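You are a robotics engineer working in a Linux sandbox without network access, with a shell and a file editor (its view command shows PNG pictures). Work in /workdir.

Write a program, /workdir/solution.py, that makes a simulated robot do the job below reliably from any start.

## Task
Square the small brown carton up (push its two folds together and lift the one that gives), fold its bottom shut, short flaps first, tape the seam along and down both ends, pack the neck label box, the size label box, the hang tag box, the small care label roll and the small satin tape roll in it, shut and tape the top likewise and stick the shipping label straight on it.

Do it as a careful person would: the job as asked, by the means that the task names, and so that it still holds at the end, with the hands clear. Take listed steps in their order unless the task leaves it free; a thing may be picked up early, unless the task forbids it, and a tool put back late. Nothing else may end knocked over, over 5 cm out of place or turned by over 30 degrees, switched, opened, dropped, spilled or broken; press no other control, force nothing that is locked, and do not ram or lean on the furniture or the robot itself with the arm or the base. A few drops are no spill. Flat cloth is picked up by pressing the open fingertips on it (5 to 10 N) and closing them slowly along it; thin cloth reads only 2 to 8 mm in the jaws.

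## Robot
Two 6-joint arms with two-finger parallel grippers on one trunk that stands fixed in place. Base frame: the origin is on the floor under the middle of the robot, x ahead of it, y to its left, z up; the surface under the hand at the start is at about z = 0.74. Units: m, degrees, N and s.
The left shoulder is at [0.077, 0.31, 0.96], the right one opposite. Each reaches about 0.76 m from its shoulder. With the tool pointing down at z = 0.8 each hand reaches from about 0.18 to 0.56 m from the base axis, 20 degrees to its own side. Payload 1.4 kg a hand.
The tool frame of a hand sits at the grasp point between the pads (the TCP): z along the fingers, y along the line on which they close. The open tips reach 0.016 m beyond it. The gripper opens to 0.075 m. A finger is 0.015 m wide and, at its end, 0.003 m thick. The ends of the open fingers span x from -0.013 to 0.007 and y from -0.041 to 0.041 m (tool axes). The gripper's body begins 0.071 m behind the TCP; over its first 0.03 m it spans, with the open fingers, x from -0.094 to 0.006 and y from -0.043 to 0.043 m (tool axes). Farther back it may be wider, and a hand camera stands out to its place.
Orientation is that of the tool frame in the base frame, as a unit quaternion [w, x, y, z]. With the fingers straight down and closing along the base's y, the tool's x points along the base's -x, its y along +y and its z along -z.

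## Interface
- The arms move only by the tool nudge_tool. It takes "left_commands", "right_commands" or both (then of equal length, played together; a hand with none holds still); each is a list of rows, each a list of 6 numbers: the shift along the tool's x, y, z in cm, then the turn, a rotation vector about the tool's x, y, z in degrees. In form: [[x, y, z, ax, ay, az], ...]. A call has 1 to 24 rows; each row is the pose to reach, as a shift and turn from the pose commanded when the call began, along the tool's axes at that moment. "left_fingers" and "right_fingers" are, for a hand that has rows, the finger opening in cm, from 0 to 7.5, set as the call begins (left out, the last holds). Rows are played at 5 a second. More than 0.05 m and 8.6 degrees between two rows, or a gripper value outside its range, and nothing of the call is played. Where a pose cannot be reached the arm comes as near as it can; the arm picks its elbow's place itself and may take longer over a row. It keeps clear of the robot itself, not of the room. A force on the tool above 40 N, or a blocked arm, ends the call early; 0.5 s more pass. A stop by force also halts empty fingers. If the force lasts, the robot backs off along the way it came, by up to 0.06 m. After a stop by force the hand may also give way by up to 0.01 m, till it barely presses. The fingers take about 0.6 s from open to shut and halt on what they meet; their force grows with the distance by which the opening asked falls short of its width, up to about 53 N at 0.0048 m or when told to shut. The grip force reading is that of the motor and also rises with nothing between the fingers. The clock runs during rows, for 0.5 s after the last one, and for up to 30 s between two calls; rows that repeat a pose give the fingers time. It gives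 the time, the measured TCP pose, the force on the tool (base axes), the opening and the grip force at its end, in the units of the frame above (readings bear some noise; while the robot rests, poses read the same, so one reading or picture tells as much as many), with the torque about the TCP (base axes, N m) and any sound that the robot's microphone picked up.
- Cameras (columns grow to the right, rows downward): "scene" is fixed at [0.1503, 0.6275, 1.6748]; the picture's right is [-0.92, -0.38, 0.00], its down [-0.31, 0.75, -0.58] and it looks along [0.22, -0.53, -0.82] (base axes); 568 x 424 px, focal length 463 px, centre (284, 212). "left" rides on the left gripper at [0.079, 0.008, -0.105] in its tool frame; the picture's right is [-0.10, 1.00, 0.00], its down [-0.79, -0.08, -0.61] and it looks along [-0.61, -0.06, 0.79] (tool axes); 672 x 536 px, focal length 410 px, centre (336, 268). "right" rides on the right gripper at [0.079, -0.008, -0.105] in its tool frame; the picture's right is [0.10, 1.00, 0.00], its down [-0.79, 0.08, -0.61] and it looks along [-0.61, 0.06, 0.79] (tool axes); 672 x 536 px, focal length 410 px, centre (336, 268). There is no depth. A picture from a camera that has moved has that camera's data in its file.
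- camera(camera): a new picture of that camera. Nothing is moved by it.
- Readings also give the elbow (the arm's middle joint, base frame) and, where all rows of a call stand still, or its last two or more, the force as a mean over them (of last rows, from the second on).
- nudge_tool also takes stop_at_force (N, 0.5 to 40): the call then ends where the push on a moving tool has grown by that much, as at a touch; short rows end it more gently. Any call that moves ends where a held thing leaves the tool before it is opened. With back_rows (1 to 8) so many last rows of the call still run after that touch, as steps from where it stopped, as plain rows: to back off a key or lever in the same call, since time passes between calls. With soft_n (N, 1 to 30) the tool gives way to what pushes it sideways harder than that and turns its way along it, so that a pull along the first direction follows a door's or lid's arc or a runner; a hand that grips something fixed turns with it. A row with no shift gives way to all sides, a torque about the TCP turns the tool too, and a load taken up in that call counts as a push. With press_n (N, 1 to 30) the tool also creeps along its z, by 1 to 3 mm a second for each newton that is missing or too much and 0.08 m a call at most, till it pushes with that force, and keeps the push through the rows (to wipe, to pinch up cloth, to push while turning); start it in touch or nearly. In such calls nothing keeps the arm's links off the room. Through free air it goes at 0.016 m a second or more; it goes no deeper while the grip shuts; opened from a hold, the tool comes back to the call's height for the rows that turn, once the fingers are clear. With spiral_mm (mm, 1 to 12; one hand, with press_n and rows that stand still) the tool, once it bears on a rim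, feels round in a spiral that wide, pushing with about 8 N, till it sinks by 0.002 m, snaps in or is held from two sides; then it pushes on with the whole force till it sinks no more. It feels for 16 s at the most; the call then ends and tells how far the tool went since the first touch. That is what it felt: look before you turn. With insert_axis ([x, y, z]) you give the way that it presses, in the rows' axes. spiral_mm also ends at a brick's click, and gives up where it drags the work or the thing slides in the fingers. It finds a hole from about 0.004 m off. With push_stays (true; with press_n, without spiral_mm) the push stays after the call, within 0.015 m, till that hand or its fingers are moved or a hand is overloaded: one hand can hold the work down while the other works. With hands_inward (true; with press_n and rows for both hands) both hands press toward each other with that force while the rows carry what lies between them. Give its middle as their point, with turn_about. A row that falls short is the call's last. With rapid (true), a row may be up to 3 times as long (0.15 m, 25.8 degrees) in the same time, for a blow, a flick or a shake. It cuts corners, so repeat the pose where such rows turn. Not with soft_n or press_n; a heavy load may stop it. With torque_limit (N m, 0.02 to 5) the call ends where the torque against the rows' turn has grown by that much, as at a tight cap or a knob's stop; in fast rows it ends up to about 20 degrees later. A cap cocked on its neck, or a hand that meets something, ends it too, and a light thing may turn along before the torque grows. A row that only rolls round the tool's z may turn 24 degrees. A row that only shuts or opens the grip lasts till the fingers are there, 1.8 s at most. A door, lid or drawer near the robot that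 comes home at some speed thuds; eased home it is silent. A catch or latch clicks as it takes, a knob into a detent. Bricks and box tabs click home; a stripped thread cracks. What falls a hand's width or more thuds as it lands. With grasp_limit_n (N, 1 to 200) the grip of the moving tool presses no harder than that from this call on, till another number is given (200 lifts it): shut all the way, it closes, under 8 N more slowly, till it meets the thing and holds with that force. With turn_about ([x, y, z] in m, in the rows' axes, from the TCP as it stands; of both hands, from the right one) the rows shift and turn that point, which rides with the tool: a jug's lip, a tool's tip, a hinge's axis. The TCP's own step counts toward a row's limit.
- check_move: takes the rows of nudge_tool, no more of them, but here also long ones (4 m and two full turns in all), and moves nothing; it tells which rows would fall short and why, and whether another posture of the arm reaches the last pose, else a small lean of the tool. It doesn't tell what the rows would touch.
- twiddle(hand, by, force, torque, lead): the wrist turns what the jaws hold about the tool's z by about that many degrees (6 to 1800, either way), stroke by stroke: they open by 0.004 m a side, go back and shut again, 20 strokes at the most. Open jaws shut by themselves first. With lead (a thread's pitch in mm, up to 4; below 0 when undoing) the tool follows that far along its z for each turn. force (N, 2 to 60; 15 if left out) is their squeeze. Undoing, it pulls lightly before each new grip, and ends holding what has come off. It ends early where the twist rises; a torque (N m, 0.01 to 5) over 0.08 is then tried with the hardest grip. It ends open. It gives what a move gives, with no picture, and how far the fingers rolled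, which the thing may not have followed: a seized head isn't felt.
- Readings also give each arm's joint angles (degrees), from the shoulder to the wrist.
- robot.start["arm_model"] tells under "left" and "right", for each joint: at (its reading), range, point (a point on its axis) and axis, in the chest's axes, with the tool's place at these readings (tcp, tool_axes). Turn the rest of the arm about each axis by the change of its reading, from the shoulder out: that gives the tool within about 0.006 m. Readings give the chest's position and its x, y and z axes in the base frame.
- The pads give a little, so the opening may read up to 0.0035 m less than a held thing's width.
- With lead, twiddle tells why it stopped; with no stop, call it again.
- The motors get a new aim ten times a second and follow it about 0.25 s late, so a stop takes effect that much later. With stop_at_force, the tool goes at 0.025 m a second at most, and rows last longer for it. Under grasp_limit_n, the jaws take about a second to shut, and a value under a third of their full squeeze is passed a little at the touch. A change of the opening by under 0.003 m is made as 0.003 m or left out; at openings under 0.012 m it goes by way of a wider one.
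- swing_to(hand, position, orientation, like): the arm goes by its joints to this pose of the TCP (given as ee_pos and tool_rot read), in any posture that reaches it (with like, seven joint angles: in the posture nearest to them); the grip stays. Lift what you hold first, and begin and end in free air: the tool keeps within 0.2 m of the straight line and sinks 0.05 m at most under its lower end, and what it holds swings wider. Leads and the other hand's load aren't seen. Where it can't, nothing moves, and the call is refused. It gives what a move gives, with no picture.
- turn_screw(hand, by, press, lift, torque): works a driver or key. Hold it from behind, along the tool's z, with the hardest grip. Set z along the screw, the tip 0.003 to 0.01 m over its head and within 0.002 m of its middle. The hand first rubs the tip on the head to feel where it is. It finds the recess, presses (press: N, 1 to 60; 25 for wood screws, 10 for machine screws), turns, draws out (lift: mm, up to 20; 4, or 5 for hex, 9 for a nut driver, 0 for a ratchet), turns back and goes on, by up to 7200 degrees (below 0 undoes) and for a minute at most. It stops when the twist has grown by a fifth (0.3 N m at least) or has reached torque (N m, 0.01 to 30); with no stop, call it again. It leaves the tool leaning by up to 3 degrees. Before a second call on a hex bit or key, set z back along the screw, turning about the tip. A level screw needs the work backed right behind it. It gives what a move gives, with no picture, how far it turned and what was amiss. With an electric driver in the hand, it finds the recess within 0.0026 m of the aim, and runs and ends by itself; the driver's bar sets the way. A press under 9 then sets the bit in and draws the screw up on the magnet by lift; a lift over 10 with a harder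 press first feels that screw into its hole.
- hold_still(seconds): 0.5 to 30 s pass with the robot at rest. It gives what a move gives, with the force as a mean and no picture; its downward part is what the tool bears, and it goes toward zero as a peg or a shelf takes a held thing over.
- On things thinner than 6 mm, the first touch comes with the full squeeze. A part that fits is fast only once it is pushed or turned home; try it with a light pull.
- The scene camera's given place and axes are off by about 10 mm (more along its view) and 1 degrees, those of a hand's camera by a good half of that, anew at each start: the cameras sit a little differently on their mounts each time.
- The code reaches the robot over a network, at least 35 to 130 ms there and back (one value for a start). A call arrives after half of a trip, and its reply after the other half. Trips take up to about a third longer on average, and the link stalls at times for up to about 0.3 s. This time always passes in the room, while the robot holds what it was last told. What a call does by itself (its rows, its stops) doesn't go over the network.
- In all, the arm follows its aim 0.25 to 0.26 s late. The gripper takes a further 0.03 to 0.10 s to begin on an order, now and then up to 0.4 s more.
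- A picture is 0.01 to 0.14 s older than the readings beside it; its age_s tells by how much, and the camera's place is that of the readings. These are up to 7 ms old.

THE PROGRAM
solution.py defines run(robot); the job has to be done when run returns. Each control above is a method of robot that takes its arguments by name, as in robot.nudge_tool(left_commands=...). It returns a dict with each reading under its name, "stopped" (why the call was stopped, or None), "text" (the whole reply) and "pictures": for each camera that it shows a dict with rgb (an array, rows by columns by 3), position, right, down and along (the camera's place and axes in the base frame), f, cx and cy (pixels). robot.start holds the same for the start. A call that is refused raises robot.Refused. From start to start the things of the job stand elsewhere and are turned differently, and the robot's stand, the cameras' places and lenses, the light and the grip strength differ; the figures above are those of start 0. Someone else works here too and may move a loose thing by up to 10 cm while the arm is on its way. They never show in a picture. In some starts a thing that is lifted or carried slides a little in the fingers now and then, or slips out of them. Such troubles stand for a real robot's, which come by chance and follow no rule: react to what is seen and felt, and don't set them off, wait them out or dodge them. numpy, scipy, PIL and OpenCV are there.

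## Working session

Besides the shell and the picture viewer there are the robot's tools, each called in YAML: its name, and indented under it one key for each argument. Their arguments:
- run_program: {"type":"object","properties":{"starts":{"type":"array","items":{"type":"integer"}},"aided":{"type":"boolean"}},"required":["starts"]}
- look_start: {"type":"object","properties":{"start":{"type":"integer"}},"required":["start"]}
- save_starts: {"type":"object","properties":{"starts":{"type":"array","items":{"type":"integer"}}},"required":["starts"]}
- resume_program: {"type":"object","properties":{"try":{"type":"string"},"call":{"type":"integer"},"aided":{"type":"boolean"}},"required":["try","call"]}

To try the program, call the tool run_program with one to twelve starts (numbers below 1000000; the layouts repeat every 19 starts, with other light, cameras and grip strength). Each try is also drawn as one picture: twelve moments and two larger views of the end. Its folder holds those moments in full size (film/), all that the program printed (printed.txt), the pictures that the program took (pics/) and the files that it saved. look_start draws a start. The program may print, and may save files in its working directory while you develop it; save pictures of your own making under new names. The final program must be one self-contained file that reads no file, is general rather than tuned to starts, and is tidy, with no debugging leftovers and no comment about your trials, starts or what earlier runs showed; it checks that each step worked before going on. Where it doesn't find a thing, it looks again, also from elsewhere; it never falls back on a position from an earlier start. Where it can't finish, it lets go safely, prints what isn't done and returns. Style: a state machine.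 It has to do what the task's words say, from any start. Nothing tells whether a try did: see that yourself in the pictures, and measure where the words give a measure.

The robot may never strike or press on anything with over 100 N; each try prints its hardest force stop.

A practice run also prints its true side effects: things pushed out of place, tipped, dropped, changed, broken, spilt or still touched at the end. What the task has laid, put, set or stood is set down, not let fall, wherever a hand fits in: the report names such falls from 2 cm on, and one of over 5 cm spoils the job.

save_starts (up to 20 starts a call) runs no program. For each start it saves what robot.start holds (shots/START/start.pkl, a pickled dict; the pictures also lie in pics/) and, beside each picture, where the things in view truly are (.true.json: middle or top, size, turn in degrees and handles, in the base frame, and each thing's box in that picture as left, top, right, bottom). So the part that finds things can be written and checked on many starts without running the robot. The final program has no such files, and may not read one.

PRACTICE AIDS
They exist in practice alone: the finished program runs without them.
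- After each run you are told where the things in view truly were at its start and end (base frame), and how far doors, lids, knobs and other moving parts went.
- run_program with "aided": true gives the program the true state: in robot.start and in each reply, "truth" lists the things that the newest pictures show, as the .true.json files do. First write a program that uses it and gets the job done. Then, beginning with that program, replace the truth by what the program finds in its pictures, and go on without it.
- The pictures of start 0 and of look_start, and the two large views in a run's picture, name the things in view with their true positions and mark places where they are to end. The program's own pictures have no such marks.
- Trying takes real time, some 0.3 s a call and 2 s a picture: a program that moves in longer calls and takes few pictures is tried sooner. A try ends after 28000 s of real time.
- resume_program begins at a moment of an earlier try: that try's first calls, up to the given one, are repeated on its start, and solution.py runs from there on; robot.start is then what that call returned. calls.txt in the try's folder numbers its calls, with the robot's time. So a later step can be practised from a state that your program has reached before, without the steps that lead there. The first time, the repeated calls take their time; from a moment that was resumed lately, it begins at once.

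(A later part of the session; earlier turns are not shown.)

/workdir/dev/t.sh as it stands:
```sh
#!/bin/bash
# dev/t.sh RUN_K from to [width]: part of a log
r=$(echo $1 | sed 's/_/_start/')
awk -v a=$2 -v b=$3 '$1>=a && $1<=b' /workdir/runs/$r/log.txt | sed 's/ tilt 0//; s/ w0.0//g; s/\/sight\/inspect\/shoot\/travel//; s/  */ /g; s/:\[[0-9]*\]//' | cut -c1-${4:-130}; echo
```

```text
truly, at the end (base frame, m): small brown carton middle [0.495, 0.042, 0.792], turned -44.0 degrees; shipping label middle [0.467, 0.012, 0.845], turned 46.0 degrees; red tape gun middle [0.574, -0.506, 0.769], turned 9.0 degrees; small brown carton back wall middle [0.392, -0.071, 0.792], turned to 91.4 degrees (shut 90.0, open 0.0); small brown carton left wall middle [0.362, 0.063, 0.792], turned to 88.6 degrees (shut 90.0, open 0.0); small brown carton left top flap middle [0.391, 0.037, 0.839], turned to 89.9 degrees (shut 90.0, open 0.0); small brown carton back top flap middle [0.418, -0.044, 0.843], turned to 90.0 degrees (shut 90.0, open 0.0); small brown carton right top flap middle [0.496, -0.066, 0.839], turned to 90.0 degrees (shut 90.0, open 0.0)
truly, parts that move: small brown carton right bottom flap turns from 90 (shut) to 0 (open) degrees: -0 at the start, -0.5 to 114 on the way, 89.7 at the end; small brown carton back bottom flap turns from 90 (shut) to 0 (open) degrees: 0 at the start, -13.4 to 90.3 on the way, 90 at the end; small brown carton back wall turns from 90 (shut) to 0 (open) degrees: 178 at the start, 45 to 178 on the way, 91.4 at the end; small brown carton right top flap turns from 90 (shut) to 0 (open) degrees: -0 at the start, -1 to 107 on the way, 90 at the end; small brown carton back top flap turns from 90 (shut) to 0 (open) degrees: 0 at the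 start, -0.6 to 90.3 on the way, 90 at the end; small brown carton front bottom flap turns from 90 (shut) to 0 (open) degrees: 0 at the start, 0 to 90.3 on the way, 90 at the end; small brown carton left bottom flap turns from 90 (shut) to 0 (open) degrees: 0 at the start, -0.5 to 105.1 on the way, 89.7 at the end; small brown carton left wall turns from 90 (shut) to 0 (open) degrees: 2 at the start, 2 to 135 on the way, 88.6 at the end
clear_space: a move was stopped (stopped in row 3 (left hand): the force on the tool passed its limit at 40 N (the readings are from after the stop); the commanded pose is now the measured one)
fold_near_flap: the near flap did not fold
The job is done.

start 104: the program ran to its end; ended at 932 s after 472 calls; force stops 0; side effects: none; picture: runs/093_start104/film.png
truly, at the start (base frame, m): small brown carton middle [0.348, 0.054, 0.742], turned -92.0 degrees; neck label box middle [0.33, 0.415, 0.757], turned -146.0 degrees; small brown carton inside top [0.304, 0.056, 0.818], turned -92.0 degrees; size label box middle [0.58, 0.444, 0.755], turned -122.0 degrees; hang tag box middle [0.463, 0.244, 0.758], turned 116.0 degrees; small care label roll middle [0.346, 0.282, 0.756], turned -72.0 degrees; small satin tape roll middle [0.451, 0.374, 0.756], turned -168.0 degrees; shipping label middle [0.646, -0.269, 0.815], turned -98.0 degrees; small brown carton back bottom flap middle [0.254, -0.092, 0.751], turned to 0.0 degrees (shut 90.0, open 0.0); small brown carton front bottom flap middle [0.26, 0.057, 0.742], turned to 0.0 degrees (shut 90.0, open 0.0); small brown carton back wall middle [0.343, -0.096, 0.751], turned to 178.0 degrees (shut 90.0, open 0.0); small brown carton left bottom flap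 middle [0.265, 0.092, 0.748], turned to 0.0 degrees (shut 90.0, open 0.0); small brown carton left wall middle [0.35, 0.089, 0.748], turned to 2.0 degrees (shut 90.0, open 0.0); small brown carton back top flap middle [0.431, -0.099, 0.751], turned to 0.0 degrees (shut 90.0, open 0.0); small brown carton front top flap middle [0.437, 0.051, 0.742], turned to 0.0 degrees (shut 90.0, open 0.0); small brown carton left top flap middle [0.435, 0.086, 0.748], turned to 0.0 degrees (shut 90.0, open 0.0)
truly, at the end (base frame, m): small brown carton middle [0.486, 0.006, 0.792], turned -67.0 degrees; shipping label middle [0.457, -0.01, 0.845], turned 24.0 degrees; red tape gun middle [0.409, -0.299, 0.769], turned 2.0 degrees; small brown carton right top flap middle [0.445, -0.096, 0.839], turned to 89.9 degrees (shut 90.0, open 0.0); small brown carton right wall middle [0.461, -0.13, 0.792], turned to 87.6 degrees (shut 90.0, open 0.0); small brown carton left wall middle [0.373, 0.075, 0.792], turned to 87.6 degrees (shut 90.0, open 0.0); small brown carton back top flap middle [0.383, -0.045, 0.843], turned to 90.0 degrees (shut 90.0, open 0.0); small brown carton back wall middle [0.348, -0.06, 0.792], turned to 92.4 degrees (shut 90.0, open 0.0); small brown carton left top flap middle [0.389, 0.041, 0.839], turned to 89.9 degrees (shut 90.0, open 0.0)
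truly, parts that move: small brown carton back bottom flap turns from 90 (shut) to 0 (open) degrees: 0 at the start, -15.5 to 90.3 on the way, 90 at the end; small brown carton front bottom flap turns from 90 (shut) to 0 (open) degrees: 0 at the start, 0 to 90.3 on the way, 90 at the end; small brown carton back wall turns from 90 (shut) to 0 (open) degrees: 178 at the start, 45 to 178 on the way, 92.4 at the end; small brown carton left bottom flap turns from 90 (shut) to 0 (open) degrees: 0 at the start, -0.3 to 103.9 on the way, 89.7 at the end; small brown carton left wall turns from 90 (shut) to 0 (open) degrees: 2 at the start, 2 to 135 on the way, 87.6 at the end; small brown carton back top flap turns from 90 (shut) to 0 (open) degrees: 0 at the start, 0 to 90.3 on the way, 90 at the end; small brown carton front top flap turns from 90 (shut) to 0 (open) degrees: 0 at the start, 0 to 90.3 on the way, 90.2 at the end; small brown carton left top flap turns from 90 (shut) to 0 (open) degrees: 0 at the start, -1.3 to 103.3 on the way, 89.9 at the end
The job is done.

start 105: the program ran to its end; ended at 1241 s after 940 calls; force stops 0; side effects: none; picture: runs/093_start105/film.png
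truly, at the start (base frame, m): small brown carton middle [0.367, -0.033, 0.742], turned -82.0 degrees; neck label box middle [0.344, 0.209, 0.757], turned 81.0 degrees; small brown carton inside top [0.323, -0.04, 0.818], turned -82.0 degrees; size label box middle [0.221, 0.183, 0.755], turned -72.0 degrees; hang tag box middle [0.525, 0.115, 0.758], turned -171.0 degrees; small care label roll middle [0.288, 0.385, 0.756], turned -104.0 degrees; small satin tape roll middle [0.488, 0.372, 0.756], turned 29.0 degrees; shipping label middle [0.597, -0.297, 0.815], turned -93.0 degrees; small brown carton left bottom flap middle [0.278, -0.011, 0.748], turned to 0.0 degrees (shut 90.0, open 0.0); small brown carton front bottom flap middle [0.279, -0.046, 0.742], turned to 0.0 degrees (shut 90.0, open 0.0); small brown carton left wall middle [0.362, 0.002, 0.748], turned to 2.0 degrees (shut 90.0, open 0.0); small brown carton back bottom flap middle [0.3, -0.194, 0.751], turned to 0.0 degrees (shut 90.0, open 0.0); small brown carton back wall middle [0.388, -0.182, 0.751], turned to 178.0 degrees (shut 90.0, open 0.0); small brown carton left top flap middle [0.446, 0.014, 0.748], turned to 0.0 degrees (shut 90.0, open 0.0); small brown carton front top flap middle [0.455, -0.02, 0.742], turned to 0.0 degrees (shut 90.0, open 0.0); small brown carton back top flap middle [0.476, -0.169, 0.751], turned to 0.0 degrees (shut 90.0, open 0.0)
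truly, at the end (base frame, m): small brown carton middle [0.334, -0.028, 0.866], turned -47.0 degrees; neck label box middle [0.293, 0.262, 0.757], turned 111.0 degrees; small brown carton inside top [0.389, 0.025, 0.911], turned -47.0 degrees; size label box middle [0.233, 0.165, 0.755], turned 81.0 degrees; hang tag box middle [0.57, 0.222, 0.758], turned 112.0 degrees; small care label roll middle [0.288, 0.385, 0.756], turned -104.0 degrees; small satin tape roll middle [0.488, 0.372, 0.756], turned 29.0 degrees; shipping label middle [0.597, -0.297, 0.815], turned -93.0 degrees; small brown carton left wall middle [0.313, 0.106, 0.866], turned to 89.6 degrees (shut 90.0, open 0.0); small brown carton left bottom flap middle [0.339, 0.078, 0.913], turned to 90.0 degrees (shut 90.0, open 0.0); small brown carton left top flap middle [0.313, 0.107, 0.782], turned to -0.7 degrees (shut 90.0, open 0.0); small brown carton back wall middle [0.446, 0.077, 0.866], turned to 90.4 degrees (shut 90.0, open 0.0); small brown carton back bottom flap middle [0.418, 0.051, 0.919], turned to 87.8 degrees (shut 90.0, open 0.0); small brown carton right wall middle [0.467, -0.056, 0.866], turned to 89.6 degrees (shut 90.0, open 0.0); label feeder middle [0.63, -0.299, 0.777], turned -93.0 degrees; small brown carton right bottom flap middle [0.44, -0.029, 0.913], turned to 90.0 degrees (shut 90.0, open 0.0)
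truly, parts that move: small brown carton left bottom flap turns from 90 (shut) to 0 (open) degrees: 0 at the start, -0.5 to 104 on the way, 90 at the end; small brown carton front bottom flap turns from 90 (shut) to 0 (open) degrees: 0 at the start, 0 to 90.3 on the way, 90.3 at the end; small brown carton left wall turns from 90 (shut) to 0 (open) degrees: 2 at the start, 2 to 135 on the way, 89.6 at the end; small brown carton back bottom flap turns from 90 (shut) to 0 (open) degrees: 0 at the start, -12.5 to 90.3 on the way, 87.8 at the end; small brown carton back wall turns from 90 (shut) to 0 (open) degrees: 178 at the start, 45 to 178 on the way, 90.4 at the end; small brown carton left top flap turns from 90 (shut) to 0 (open) degrees: 0 at the start, -1.2 to 0 on the way, -0.7 at the end; small brown carton front top flap turns from 90 (shut) to 0 (open) degrees: 0 at the start, -0.8 to 3.8 on the way, 1.8 at the end; small brown carton back top flap turns from 90 (shut) to 0 (open) degrees: 0 at the start, -0.7 to 2.1 on the way, -0.7 at the end
start_tape: a move was stopped (stopped in row 9 (right hand): the held thing left the tool; the commanded pose is now the measured one)
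run_tape: the tape gun has snagged
start_tape: the right hand cannot reach a pose
start_tape: the tape gun was not found
start_tape: the tape gun was not found
start_tape: the tape gun was not found
start_tape: the tape gun was not found
return_gun: the right hand cannot reach a pose
return_gun: the tape gun was not found
return_gun: the right hand cannot reach a pose
return_gun: the tape gun was not found
return_gun: the tape gun was not found
return_gun: the right hand cannot reach a pose
Not done: bottom shut and taped; goods packed; top shut and taped; label stuck on; tape gun put back

start 106: the program ran to its end; ended at 1077 s after 564 calls; force stops 0; side effects: none; picture: runs/093_start106/film.png
truly, at the start (base frame, m): small brown carton middle [0.417, -0.082, 0.742], turned -86.0 degrees; neck label box middle [0.559, 0.243, 0.757], turned 61.0 degrees; small brown carton inside top [0.372, -0.085, 0.818], turned -86.0 degrees; size label box middle [0.266, 0.254, 0.755], turned -112.0 degrees; hang tag box middle [0.353, 0.115, 0.758], turned 98.0 degrees; small care label roll middle [0.385, 0.277, 0.756], turned 178.0 degrees; small satin tape roll middle [0.517, 0.112, 0.756], turned 46.0 degrees; shipping label middle [0.599, -0.407, 0.815], turned -103.0 degrees; small brown carton front bottom flap middle [0.328, -0.088, 0.742], turned to 0.0 degrees (shut 90.0, open 0.0); small brown carton left bottom flap middle [0.33, -0.052, 0.748], turned to 0.0 degrees (shut 90.0, open 0.0); small brown carton back bottom flap middle [0.337, -0.237, 0.751], turned to 0.0 degrees (shut 90.0, open 0.0); small brown carton left wall middle [0.414, -0.047, 0.748], turned to 2.0 degrees (shut 90.0, open 0.0); small brown carton back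 wall middle [0.426, -0.232, 0.751], turned to 178.0 degrees (shut 90.0, open 0.0); small brown carton right bottom flap middle [0.343, -0.272, 0.744], turned to -0.0 degrees (shut 90.0, open 0.0); small brown carton right wall middle [0.428, -0.267, 0.744], turned to 2.0 degrees (shut 90.0, open 0.0); small brown carton left top flap middle [0.499, -0.042, 0.748], turned to 0.0 degrees (shut 90.0, open 0.0)
truly, at the end (base frame, m): small brown carton middle [0.495, 0.029, 0.792], turned -44.0 degrees; shipping label middle [0.463, 0.004, 0.845], turned 47.0 degrees; red tape gun middle [0.378, -0.491, 0.769], turned -11.0 degrees; label feeder middle [0.631, -0.415, 0.777], turned -103.0 degrees; small brown carton back wall middle [0.393, -0.085, 0.792], turned to 92.5 degrees (shut 90.0, open 0.0); small brown carton back top flap middle [0.419, -0.058, 0.843], turned to 90.0 degrees (shut 90.0, open 0.0); small brown carton right top flap middle [0.496, -0.081, 0.839], turned to 90.0 degrees (shut 90.0, open 0.0); small brown carton left wall middle [0.364, 0.05, 0.792], turned to 87.5 degrees (shut 90.0, open 0.0); small brown carton right wall middle [0.524, -0.106, 0.792], turned to 87.5 degrees (shut 90.0, open 0.0); small brown carton left top flap middle [0.392, 0.024, 0.839], turned to 90.0 degrees (shut 90.0, open 0.0)
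truly, parts that move: small brown carton front bottom flap turns from 90 (shut) to 0 (open) degrees: 0 at the start, 0 to 90.3 on the way, 90 at the end; small brown carton left bottom flap turns from 90 (shut) to 0 (open) degrees: 0 at the start, -0.5 to 104.3 on the way, 89.7 at the end; small brown carton back bottom flap turns from 90 (shut) to 0 (open) degrees: 0 at the start, -13.5 to 90.3 on the way, 90 at the end; small brown carton left wall turns from 90 (shut) to 0 (open) degrees: 2 at the start, 2 to 135 on the way, 87.5 at the end; small brown carton back wall turns from 90 (shut) to 0 (open) degrees: 178 at the start, 45 to 178 on the way, 92.5 at the end; small brown carton right bottom flap turns from 90 (shut) to 0 (open) degrees: -0 at the start, -0.7 to 115.8 on the way, 89.7 at the end; small brown carton right wall turns from 90 (shut) to 0 (open) degrees: 2 at the start, 2 to 135 on the way, 87.5 at the end; small brown carton left top flap turns from 90 (shut) to 0 (open) degrees: 0 at the start, -1.4 to 101.8 on the way, 90 at the end
check_tape: tape is missing toward the right end
The job is done.

start 107: the program ran to its end; ended at 869 s after 480 calls; force stops 0; side effects: none; picture: runs/093_start107/film.png
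truly, at the start (base frame, m): small brown carton middle [0.323, 0.005, 0.742], turned -70.0 degrees; neck label box middle [0.346, 0.199, 0.757], turned 178.0 degrees; small brown carton inside top [0.281, -0.01, 0.818], turned -70.0 degrees; size label box middle [0.284, 0.325, 0.755], turned 1.0 degrees; hang tag box middle [0.265, 0.418, 0.758], turned 157.0 degrees; small care label roll middle [0.53, 0.146, 0.756], turned 29.0 degrees; small satin tape roll middle [0.44, 0.352, 0.756], turned -160.0 degrees; shipping label middle [0.514, -0.286, 0.815], turned -72.0 degrees; small brown carton front bottom flap middle [0.239, -0.024, 0.742], turned to 0.0 degrees (shut 90.0, open 0.0); small brown carton left bottom flap middle [0.231, 0.01, 0.748], turned to 0.0 degrees (shut 90.0, open 0.0); small brown carton left wall middle [0.311, 0.038, 0.748], turned to 2.0 degrees (shut 90.0, open 0.0); small brown carton back bottom flap middle [0.289, -0.166, 0.751], turned to 0.0 degrees (shut 90.0, open 0.0); small brown carton back wall middle [0.373, -0.136, 0.751], turned to 178.0 degrees (shut 90.0, open 0.0); small brown carton left top flap middle [0.391, 0.067, 0.748], turned to 0.0 degrees (shut 90.0, open 0.0); small brown carton front top flap middle [0.406, 0.035, 0.742], turned to 0.0 degrees (shut 90.0, open 0.0); small brown carton right wall middle [0.385, -0.169, 0.744], turned to 2.0 degrees (shut 90.0, open 0.0)
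truly, at the end (base frame, m): small brown carton middle [0.458, 0.021, 0.792], turned -83.0 degrees; hang tag box middle [0.474, 0.286, 0.787], turned -139.0 degrees; small care label roll middle [0.521, 0.425, 0.756], turned 63.0 degrees; small satin tape roll middle [0.457, 0.499, 0.756], turned 179.0 degrees; shipping label middle [0.514, -0.286, 0.815], turned -72.0 degrees; red tape gun middle [0.454, -0.455, 0.769], turned 9.0 degrees; small brown carton left top flap middle [0.369, 0.121, 0.877], turned to -1.0 degrees (shut 90.0, open 0.0); label feeder middle [0.546, -0.276, 0.777], turned -72.0 degrees; small brown carton left wall middle [0.369, 0.121, 0.792], turned to 87.5 degrees (shut 90.0, open 0.0); small brown carton right wall middle [0.395, -0.102, 0.792], turned to 87.5 degrees (shut 90.0, open 0.0); small brown carton left bottom flap middle [0.375, 0.083, 0.746], turned to 89.8 degrees (shut 90.0, open 0.0); small brown carton back top flap middle [0.307, -0.002, 0.881], turned to 0.4 degrees (shut 90.0, open 0.0); small brown carton front top flap middle [0.458, 0.021, 0.881], turned to 0.7 degrees (shut 90.0, open 0.0)
truly, parts that move: small brown carton front bottom flap turns from 90 (shut) to 0 (open) degrees: 0 at the start, 0 to 90.3 on the way, 90.1 at the end; small brown carton left bottom flap turns from 90 (shut) to 0 (open) degrees: 0 at the start, -0.2 to 104.7 on the way, 89.8 at the end; small brown carton left wall turns from 90 (shut) to 0 (open) degrees: 2 at the start, 2 to 135 on the way, 87.5 at the end; small brown carton back bottom flap turns from 90 (shut) to 0 (open) degrees: 0 at the start, -14.1 to 90.3 on the way, 90.1 at the end; small brown carton back wall turns from 90 (shut) to 0 (open) degrees: 178 at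 the start, 45 to 178 on the way, 92.5 at the end; small brown carton left top flap turns from 90 (shut) to 0 (open) degrees: 0 at the start, -1.2 to 0 on the way, -1 at the end; small brown carton front top flap turns from 90 (shut) to 0 (open) degrees: 0 at the start, -0.2 to 1.5 on the way, 0.7 at the end; small brown carton right wall turns from 90 (shut) to 0 (open) degrees: 2 at the start, 2 to 135 on the way, 87.5 at the end
pack: the hang tag box is not where it was
pack: a move was stopped (stopped in row 8 (left hand): the held thing left the tool; the commanded pose is now the measured one)
pack: the hang tag box was not found
pack: the hang tag box was not found
pack: the hang tag box was not found
pack: the hang tag box was not found
Not done: goods packed; top shut and taped; label stuck on

start 108: the program ran to its end; ended at 1019 s after 571 calls; force stops 0; side effects: none; picture: runs/093_start108/film.png
truly, at the start (base frame, m): small brown carton middle [0.483, 0.027, 0.742], turned -122.0 degrees; neck label box middle [0.485, 0.262, 0.757], turned 143.0 degrees; small brown carton inside top [0.445, 0.051, 0.818], turned -122.0 degrees; size label box middle [0.506, 0.418, 0.755], turned 114.0 degrees; hang tag box middle [0.628, 0.238, 0.758], turned 171.0 degrees; small care label roll middle [0.674, 0.095, 0.756], turned -109.0 degrees; small satin tape roll middle [0.366, 0.339, 0.756], turned 92.0 degrees; shipping label middle [0.698, -0.251, 0.815], turned -104.0 degrees; small brown carton back bottom flap middle [0.328, -0.054, 0.751], turned to 0.0 degrees (shut 90.0, open 0.0); small brown carton right bottom flap middle [0.313, -0.085, 0.744], turned to -0.0 degrees (shut 90.0, open 0.0); small brown carton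 back wall middle [0.404, -0.1, 0.751], turned to 178.0 degrees (shut 90.0, open 0.0); small brown carton right wall middle [0.385, -0.13, 0.744], turned to 2.0 degrees (shut 90.0, open 0.0); small brown carton back top flap middle [0.479, -0.147, 0.751], turned to 0.0 degrees (shut 90.0, open 0.0); small brown carton front bottom flap middle [0.407, 0.074, 0.742], turned to 0.0 degrees (shut 90.0, open 0.0); small brown carton right top flap middle [0.457, -0.175, 0.744], turned to -0.0 degrees (shut 90.0, open 0.0); small brown carton left bottom flap middle [0.429, 0.102, 0.748], turned to 0.0 degrees (shut 90.0, open 0.0)
truly, at the end (base frame, m): small brown carton middle [0.473, 0.001, 0.792], turned -68.0 degrees; shipping label middle [0.435, -0.015, 0.845], turned 22.0 degrees; small brown carton right top flap middle [0.428, -0.097, 0.839], turned to 89.9 degrees (shut 90.0, open 0.0); small brown carton right wall middle [0.443, -0.133, 0.792], turned to 89.0 degrees (shut 90.0, open 0.0); red tape gun middle [0.579, -0.456, 0.769], turned 13.0 degrees; small brown carton left wall middle [0.36, 0.075, 0.792], turned to 89.0 degrees (shut 90.0, open 0.0); small brown carton back top flap middle [0.366, -0.044, 0.843], turned to 90.0 degrees (shut 90.0, open 0.0); small brown carton back wall middle [0.331, -0.058, 0.792], turned to 91.0 degrees (shut 90.0, open 0.0); small brown carton left top flap middle [0.375, 0.04, 0.839], turned to 89.9 degrees (shut 90.0, open 0.0)
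truly, parts that move: small brown carton back bottom flap turns from 90 (shut) to 0 (open) degrees: 0 at the start, -12.8 to 90.3 on the way, 90 at the end; small brown carton right bottom flap turns from 90 (shut) to 0 (open) degrees: -0 at the start, -0 to 113.4 on the way, 89.7 at the end; small brown carton back wall turns from 90 (shut) to 0 (open) degrees: 178 at the start, 45 to 178 on the way, 91 at the end; small brown carton right wall turns from 90 (shut) to 0 (open) degrees: 2 at the start, 2 to 135 on the way, 89 at the end; small brown carton back top flap turns from 90 (shut) to 0 (open) degrees: 0 at the start, -0.1 to 90.3 on the way, 90 at the end; small brown carton front bottom flap turns from 90 (shut) to 0 (open) degrees: 0 at the start, 0 to 90.3 on the way, 90 at the end; small brown carton right top flap turns from 90 (shut) to 0 (open) degrees: -0 at the start, -0.4 to 107.9 on the way, 89.9 at the end; small brown carton left bottom flap turns from 90 (shut) to 0 (open) degrees: 0 at the start, -0.6 to 103.5 on the way, 89.7 at the end
fold_near_flap: the near flap did not fold
The job is done.

start 109: the program ran to its end; ended at 1284 s after 702 calls; force stops 0; side effects: none; picture: runs/093_start109/film.png
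truly, at the start (base frame, m): small brown carton middle [0.399, 0.006, 0.742], turned -87.0 degrees; neck label box middle [0.381, 0.353, 0.757], turned 173.0 degrees; small brown carton inside top [0.355, 0.003, 0.818], turned -87.0 degrees; size label box middle [0.625, 0.164, 0.755], turned -144.0 degrees; hang tag box middle [0.655, 0.046, 0.758], turned 31.0 degrees; small care label roll middle [0.617, 0.35, 0.756], turned -60.0 degrees; small satin tape roll middle [0.444, 0.222, 0.756], turned -117.0 degrees; shipping label middle [0.671, -0.231, 0.815], turned -107.0 degrees; small brown carton left bottom flap middle [0.313, 0.036, 0.748], turned to 0.0 degrees (shut 90.0, open 0.0); small brown carton left wall middle [0.398, 0.041, 0.748], turned to 2.0 degrees (shut 90.0, open 0.0); small brown carton back bottom flap middle [0.319, -0.149, 0.751], turned to 0.0 degrees (shut 90.0, open 0.0); small brown carton front bottom flap middle [0.311, 0.001, 0.742], turned to 0.0 degrees (shut 90.0, open 0.0); small brown carton right bottom flap middle [0.325, -0.183, 0.744], turned to -0.0 degrees (shut 90.0, open 0.0); small brown carton left top flap middle [0.482, 0.045, 0.748], turned to 0.0 degrees (shut 90.0, open 0.0); small brown carton back wall middle [0.408, -0.144, 0.751], turned to 178.0 degrees (shut 90.0, open 0.0); small brown carton right wall middle [0.409, -0.179, 0.744], turned to 2.0 degrees (shut 90.0, open 0.0)
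truly, at the end (base frame, m): small brown carton middle [0.483, -0.014, 0.792], turned -82.0 degrees; shipping label middle [0.446, -0.021, 0.845], turned 7.0 degrees; red tape gun middle [0.557, -0.455, 0.769], turned 22.0 degrees; small brown carton right wall middle [0.423, -0.139, 0.792], turned to 87.5 degrees (shut 90.0, open 0.0); small brown carton right top flap middle [0.416, -0.101, 0.839], turned to 89.8 degrees (shut 90.0, open 0.0); small brown carton left wall middle [0.392, 0.083, 0.792], turned to 87.5 degrees (shut 90.0, open 0.0); small brown carton left top flap middle [0.399, 0.045, 0.839], turned to 89.8 degrees (shut 90.0, open 0.0); small brown carton back top flap middle [0.37, -0.036, 0.843], turned to 89.9 degrees (shut 90.0, open 0.0); small brown carton back wall middle [0.332, -0.042, 0.792], turned to 92.5 degrees (shut 90.0, open 0.0)
truly, parts that move: small brown carton left bottom flap turns from 90 (shut) to 0 (open) degrees: 0 at the start, -0.5 to 104.3 on the way, 89.7 at the end; small brown carton left wall turns from 90 (shut) to 0 (open) degrees: 2 at the start, 2 to 135 on the way, 87.5 at the end; small brown carton back bottom flap turns from 90 (shut) to 0 (open) degrees: 0 at the start, -13.4 to 90.3 on the way, 90 at the end; small brown carton front bottom flap turns from 90 (shut) to 0 (open) degrees: 0 at the start, 0 to 90.3 on the way, 90 at the end; small brown carton right bottom flap turns from 90 (shut) to 0 (open) degrees: -0 at the start, -0.1 to 115.1 on the way, 89.7 at the end; small brown carton left top flap turns from 90 (shut) to 0 (open) degrees: 0 at the start, -0.9 to 105.2 on the way, 89.8 at the end; small brown carton back wall turns from 90 (shut) to 0 (open) degrees: 178 at the start, 45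 to 178 on the way, 92.5 at the end; small brown carton right wall turns from 90 (shut) to 0 (open) degrees: 2 at the start, 2 to 135 on the way, 87.5 at the end
pack: the size label box is not where it was
run_tape: the tape broke on the way
run_tape: the tape broke on the way
The job is done.

start 110: the program ran to its end; ended at 943 s after 480 calls; force stops 0; side effects: none; picture: runs/093_start110/film.png
truly, at the start (base frame, m): small brown carton middle [0.461, 0.053, 0.742], turned -103.0 degrees; neck label box middle [0.448, 0.319, 0.757], turned -94.0 degrees; small brown carton inside top [0.417, 0.063, 0.818], turned -103.0 degrees; size label box middle [0.476, 0.48, 0.755], turned 13.0 degrees; hang tag box middle [0.326, 0.325, 0.758], turned -5.0 degrees; small care label roll middle [0.556, 0.227, 0.756], turned -81.0 degrees; small satin tape roll middle [0.567, 0.353, 0.756], turned -72.0 degrees; shipping label middle [0.673, -0.211, 0.815], turned -105.0 degrees; small brown carton back bottom flap middle [0.34, -0.073, 0.751], turned to 0.0 degrees (shut 90.0, open 0.0); small brown carton right bottom flap middle [0.336, -0.108, 0.744], turned to -0.0 degrees (shut 90.0, open 0.0); small brown carton front bottom flap middle [0.374, 0.073, 0.742], turned to 0.0 degrees (shut 90.0, open 0.0); small brown carton left bottom flap middle [0.386, 0.106, 0.748], turned to 0.0 degrees (shut 90.0, open 0.0); small brown carton back wall middle [0.427, -0.093, 0.751], turned to 178.0 degrees (shut 90.0, open 0.0); small brown carton right wall middle [0.419, -0.128, 0.744], turned to 2.0 degrees (shut 90.0, open 0.0); small brown carton left wall middle [0.469, 0.087, 0.748], turned to 2.0 degrees (shut 90.0, open 0.0);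 small brown carton back top flap middle [0.513, -0.113, 0.751], turned to 0.0 degrees (shut 90.0, open 0.0)
truly, at the end (base frame, m): small brown carton middle [0.487, 0.001, 0.792], turned -68.0 degrees; shipping label middle [0.448, -0.02, 0.845], turned 23.0 degrees; red tape gun middle [0.541, -0.413, 0.769], turned -13.0 degrees; small brown carton right top flap middle [0.443, -0.1, 0.839], turned to 89.8 degrees (shut 90.0, open 0.0); small brown carton right wall middle [0.459, -0.134, 0.792], turned to 87.4 degrees (shut 90.0, open 0.0); small brown carton left wall middle [0.374, 0.073, 0.792], turned to 87.4 degrees (shut 90.0, open 0.0); small brown carton back top flap middle [0.382, -0.049, 0.843], turned to 90.0 degrees (shut 90.0, open 0.0); small brown carton back wall middle [0.347, -0.063, 0.792], turned to 92.6 degrees (shut 90.0, open 0.0); small brown carton left top flap middle [0.39, 0.038, 0.839], turned to 89.8 degrees (shut 90.0, open 0.0)
truly, parts that move: small brown carton back bottom flap turns from 90 (shut) to 0 (open) degrees: 0 at the start, -13.7 to 90.3 on the way, 90 at the end; small brown carton right bottom flap turns from 90 (shut) to 0 (open) degrees: -0 at the start, -1 to 114.2 on the way, 89.7 at the end; small brown carton front bottom flap turns from 90 (shut) to 0 (open) degrees: 0 at the start, 0 to 90.3 on the way, 90 at the end; small brown carton left bottom flap turns from 90 (shut) to 0 (open) degrees: 0 at the start, -0.8 to 104.5 on the way, 89.7 at the end; small brown carton back wall turns from 90 (shut) to 0 (open) degrees: 178 at the start, 45 to 178 on the way, 92.6 at the end; small brown carton right wall turns from 90 (shut) to 0 (open) degrees: 2 at the start, 2 to 135 on the way, 87.4 at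 the end; small brown carton left wall turns from 90 (shut) to 0 (open) degrees: 2 at the start, 2 to 135 on the way, 87.4 at the end; small brown carton back top flap turns from 90 (shut) to 0 (open) degrees: 0 at the start, -0.2 to 90.3 on the way, 90 at the end
clear_space: the neck label box is not where it was
pack: the care label roll did not go in
The job is done.

start 111: the program ran to its end; ended at 850 s after 436 calls; force stops 0; side effects: none; picture: runs/093_start111/film.png
truly, at the start (base frame, m): small brown carton middle [0.468, -0.025, 0.742], turned -83.0 degrees; neck label box middle [0.498, 0.177, 0.757], turned -170.0 degrees; small brown carton inside top [0.423, -0.03, 0.818], turned -83.0 degrees; size label box middle [0.685, 0.249, 0.755], turned 117.0 degrees; hang tag box middle [0.342, 0.269, 0.758], turned 54.0 degrees; small care label roll middle [0.387, 0.146, 0.756], turned -14.0 degrees; small satin tape roll middle [0.656, 0.108, 0.756], turned 9.0 degrees; shipping label middle [0.652, -0.32, 0.815], turned -63.0 degrees; small brown carton back bottom flap middle [0.397, -0.184, 0.751], turned to 0.0 degrees (shut 90.0, open 0.0); small brown carton front bottom flap middle [0.38, -0.035, 0.742], turned to 0.0 degrees (shut 90.0, open 0.0); small brown carton left bottom flap middle [0.379, 0.0, 0.748], turned to 0.0 degrees (shut 90.0, open 0.0); small brown carton back wall middle [0.485, -0.174, 0.751], turned to 178.0 degrees (shut 90.0, open 0.0); small brown carton left wall middle [0.464, 0.01, 0.748], turned to 2.0 degrees (shut 90.0, open 0.0); small brown carton back top flap middle [0.573, -0.164, 0.751], turned to 0.0 degrees (shut 90.0, open 0.0); small brown carton front top flap middle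 [0.556, -0.015, 0.742], turned to 0.0 degrees (shut 90.0, open 0.0); small brown carton left top flap middle [0.548, 0.02, 0.748], turned to 0.0 degrees (shut 90.0, open 0.0)
truly, at the end (base frame, m): small brown carton middle [0.483, 0.011, 0.793], turned -86.0 degrees; neck label box middle [0.41, -0.048, 0.764], turned 99.0 degrees; small brown carton inside top [0.407, 0.006, 0.748], turned -86.0 degrees; size label box middle [0.41, -0.057, 0.796], turned 100.0 degrees; hang tag box middle [0.314, 0.271, 0.758], turned 54.0 degrees; small care label roll middle [0.439, 0.341, 0.756], turned 18.0 degrees; small satin tape roll middle [0.656, 0.108, 0.756], turned 9.0 degrees; shipping label middle [0.652, -0.32, 0.815], turned -63.0 degrees; small brown carton left top flap middle [0.399, 0.115, 0.877], turned to -0.8 degrees (shut 90.0, open 0.0); small brown carton right top flap middle [0.415, -0.108, 0.877], turned to 1.0 degrees (shut 90.0, open 0.0); red tape gun middle [0.541, -0.491, 0.769], turned -7.0 degrees; small brown carton left wall middle [0.399, 0.114, 0.792], turned to 87.5 degrees (shut 90.0, open 0.0); small brown carton right wall middle [0.415, -0.109, 0.792], turned to 87.5 degrees (shut 90.0, open 0.0); small brown carton back top flap middle [0.331, -0.006, 0.881], turned to 0.5 degrees (shut 90.0, open 0.0); small brown carton left bottom flap middle [0.403, 0.076, 0.746], turned to 89.7 degrees (shut 90.0, open 0.0); small brown carton right bottom flap middle [0.411, -0.071, 0.746], turned to 89.7 degrees (shut 90.0, open 0.0)
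truly, parts that move: small brown carton back bottom flap turns from 90 (shut) to 0 (open) degrees: 0 at the start, -13.9 to 90.3 on the way, 89.9 at the end; small brown carton front bottom flap turns from 90 (shut) to 0 (open) degrees: 0 at the start, 0 to 90.3 on the way, 89.9 at the end; small brown carton left bottom flap turns from 90 (shut) to 0 (open) degrees: 0 at the start, 0 to 105.7 on the way, 89.7 at the end; small brown carton back wall turns from 90 (shut) to 0 (open) degrees: 178 at the start, 45 to 178 on the way, 92.5 at the end; small brown carton left wall turns from 90 (shut) to 0 (open) degrees: 2 at the start, 2 to 135 on the way, 87.5 at the end; small brown carton back top flap turns from 90 (shut) to 0 (open) degrees: 0 at the start, -0.1 to 1.9 on the way, 0.5 at the end; small brown carton front top flap turns from 90 (shut) to 0 (open) degrees: 0 at the start, 0 to 1.5 on the way, 0.3 at the end; small brown carton left top flap turns from 90 (shut) to 0 (open) degrees: 0 at the start, -1 to 0 on the way, -0.8 at the end
pack: the hang tag box did not go in
pack: the hang tag box did not go in
pack: the hang tag box did not go in
pack: the hang tag box did not go in
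pack: the hang tag box did not go in
pack: the hang tag box did not go in
Not done: goods packed; top shut and taped; label stuck on
```

```bash
cd /workdir && cp solution.py tmp/solution_093.py && cp -r src tmp/src_093; grep -n "did not go in" runs/092_start34/log.txt; dev/t.sh 092_34 288 345 140 | grep -v "review_turn\|let_go"; cat dev/goods.py | head -20
```

```text
269:318   579 PRINT pack: the hang tag box did not go in
289:336   624 PRINT pack: the hang tag box did not go in
288 509 pack/pick/grip L lag(-5,-2,-3) F[1, -1, 3] w72.1 | err (1,-3,-0) 0 tilt 90 W88 l-1 f0
289 512 pack/pick/grip L lag(-2,-1,-4) F[1, 0, 3] w49.4 | err (1,-3,-0) 0 tilt 90 W88 l-1 f0
290 514 pack/pick/take_up L lag(-1,-1,-3) F[0, -2, -5] w49.4 | err (1,-3,-0) 0 tilt 90 W88 l-1 f0
291 518 pack/travel L lag(-3,-2,-5) | err (1,-3,-0) 0 tilt 90 r1 b1 f0 l-1
292 521 pack L lag(-7,6,-5) F[-5, 5, 4] w49.1 | err (1,-3,-0) 0 tilt 90 r1 b1
293 522 pack/release L lag(-6,6,-5) F[-4, 5, 3] w49.1 | err (1,-3,-0) 0 tilt 90 r1 b1
294 524 pack/release L lag(-6,6,-5) F[0, 0, 1] w62.1 | err (1,-3,-0) 0 tilt 90 r1 b1
295 527 pack L lag(3,-3,0) F[-9, 6, -5] w62.1 | err (1,-3,-0) 0 tilt 90 r1 f0 b1 l-1
298 530 fit q0.86 carton (388,10) -5.4 upright w93 n0 f0 r0 l0 | err (2,-3,-0) 0 tilt 90 l-1 r1 b1 f0 W88 [ov32]
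298 530 STATE 26 pack
299 536 pack/pick/approach/travel L lag(-1,-1,-2) R lag(-3,-1,-2) | err (2,-3,-0) 0 tilt 90 r1 W88 l-1 b1
300 536 fit q0.91 size label box (470,485) 13.3 | err (-2,-2) z755 -0 [ov33]
301 538 pack/pick/grip L lag(-4,-4,-6) F[1, 1, 3] w67.0 | err (2,-3,-0) 0 tilt 90 r1 W88 l-1 b1
302 540 pack/pick/grip L lag(-1,-3,-4) F[-1, 1, 4] w44.3 | err (2,-3,-0) 0 tilt 90 r1 W88 l-1 b1
303 542 pack/pick/take_up L lag(0,-4,-4) F[-2, 0, -5] w44.3 | err (2,-3,-0) 0 tilt 90 r1 W88 l-1 b1
304 547 pack/travel L lag(0,-2,-1) | err (2,-3,-0) 0 tilt 90 r1 b1 f0 l-1
305 550 pack L lag(2,4,-4) F[2, 0, 3] w44.3 | err (2,-3,-0) 0 tilt 90 r1 f0 b1
306 551 pack/release L lag(2,5,-5) F[2, 0, 4] w44.3 | err (2,-3,-0) 0 tilt 90 r1 f0 b1
307 552 pack/release L lag(1,5,-5) F[1, 1, 3] w57.2 | err (2,-3,-0) 0 tilt 90 r1 f0 b1
308 555 pack L lag(3,0,-2) F[-1, -1, -5] w57.2 | err (2,-3,-0) 0 tilt 90 r1 f0 b1 l-1
311 558 fit q0.94 carton (388,9) -5.6 upright w93 n0 f0 r0 l0 | err (1,-2,-0) 1 tilt 90 r1 b1 l-1 f0 W88 [ov34]
311 558 STATE 28 pack
312 564 pack/pick/approach/travel L lag(-4,1,-3) R lag(-3,1,-1) | err (1,-2,-0) 1 tilt 90 W88 l-1 b1
313 564 fit q0.93 hang tag box (318,329) -4.3 | err (1,-1) z758 -1 [ov35]
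314 566 pack/pick/grip L lag(-6,0,-0) F[1, 0, 3] w75.1 | err (1,-2,-0) 1 tilt 90 W88 l-1 b1
315 569 pack/pick/grip L lag(-3,0,-1) F[2, -1, 4] w51.3 | err (1,-2,-0) 1 tilt 90 W88 l-1 b1
316 570 pack/pick/take_up L lag(2,0,-1) F[-1, 0, -4] w51.3 | err (1,-2,-0) 1 tilt 90 W88 l-1 b1
317 575 pack/travel L lag(1,2,-5) | err (1,-2,-0) 1 tilt 90 f0 b1 l-1 r1 W88
318 579 pack L lag(-3,4,22) F[2, 0, 13] w51.3 | err (1,-2,-0) 1 tilt 90 W88 b1 f0
318 579 PRINT pack: the hang tag box did not go in
329 604 fit q0.90 carton (389,8) -5.7 upright w93 n0 f0 r0 l0 | err (1,-1,-0) 1 tilt 90 r1 b1 l-1 f0 W88 [ov36]
329 604 STATE 30 pack
330 609 pack/pick/approach/travel L lag(-2,-0,-1) R lag(-1,-2,-1) | err (1,-1,-0) 1 tilt 90 W88 l-1 b1
331 609 fit q0.93 hang tag box (322,329) -3.9 | err (0,-2) z758 -0 [ov37]
332 611 pack/pick/grip L lag(-7,-2,-1) F[1, 0, 2] w75.1 | err (1,-1,-0) 1 tilt 90 W88 l-1 b1
333 614 pack/pick/grip L lag(-5,-1,-2) F[0, 0, 4] w51.3 | err (1,-1,-0) 1 tilt 90 W88 l-1 b1
334 616 pack/pick/take_up L lag(2,-1,-2) F[-1, -1, -4] w51.3 | err (1,-1,-0) 1 tilt 90 W88 l-1 b1
335 620 pack/travel L lag(1,1,-4) | err (1,-1,-0) 1 tilt 90 f0 b1 l-1 r1 W88
336 624 pack L lag(-2,3,21) F[3, -2, 13] w51.3 | err (1,-1,-0) 1 tilt 90 W88 b1 f0
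336 624 PRINT pack: the hang tag box did not go in

"python dev/goods.py RUNGLOB: the fits of each pick (q, error mm) and the lags on insertion"
import sys,re,glob
for d in sorted(glob.glob(f'/workdir/runs/{sys.argv[1]}*')):
    out=[];cur=None
    for l in open(d+'/log.txt'):
        w=l.split()
        if len(w)<4: continue
        if w[2]=='STATE': cur=w[4]; out.append('\n  '+w[0]+cur[:1] if cur in('pack','clear_space') else ''); continue
        if cur not in('pack','clear_space'): continue
        m=re.search(r'(fit|find) q([\d.]+) (\w+).*?\|(?: err \((-?\d+),(-?\d+)\) z(\d+) (-?\d+))?',l)
        if m: out.append(f'{m[3][:4]} {m[1]}{m[2]}'+(f'({m[4]},{m[5]},{m[7]})' if m[4] else ''))
        if w[2].startswith('pack:'): out.append(re.search(r'lag(\S+)',l)[1])
        if w[2]=='HELD': out.append(' '.join(w[2:]))
    print(d[14:],re.sub(r' +',' ',' '.join(out)).replace('\n','|') if '-1' in sys.argv else re.sub(r' +',' ',' '.join(out)))
```

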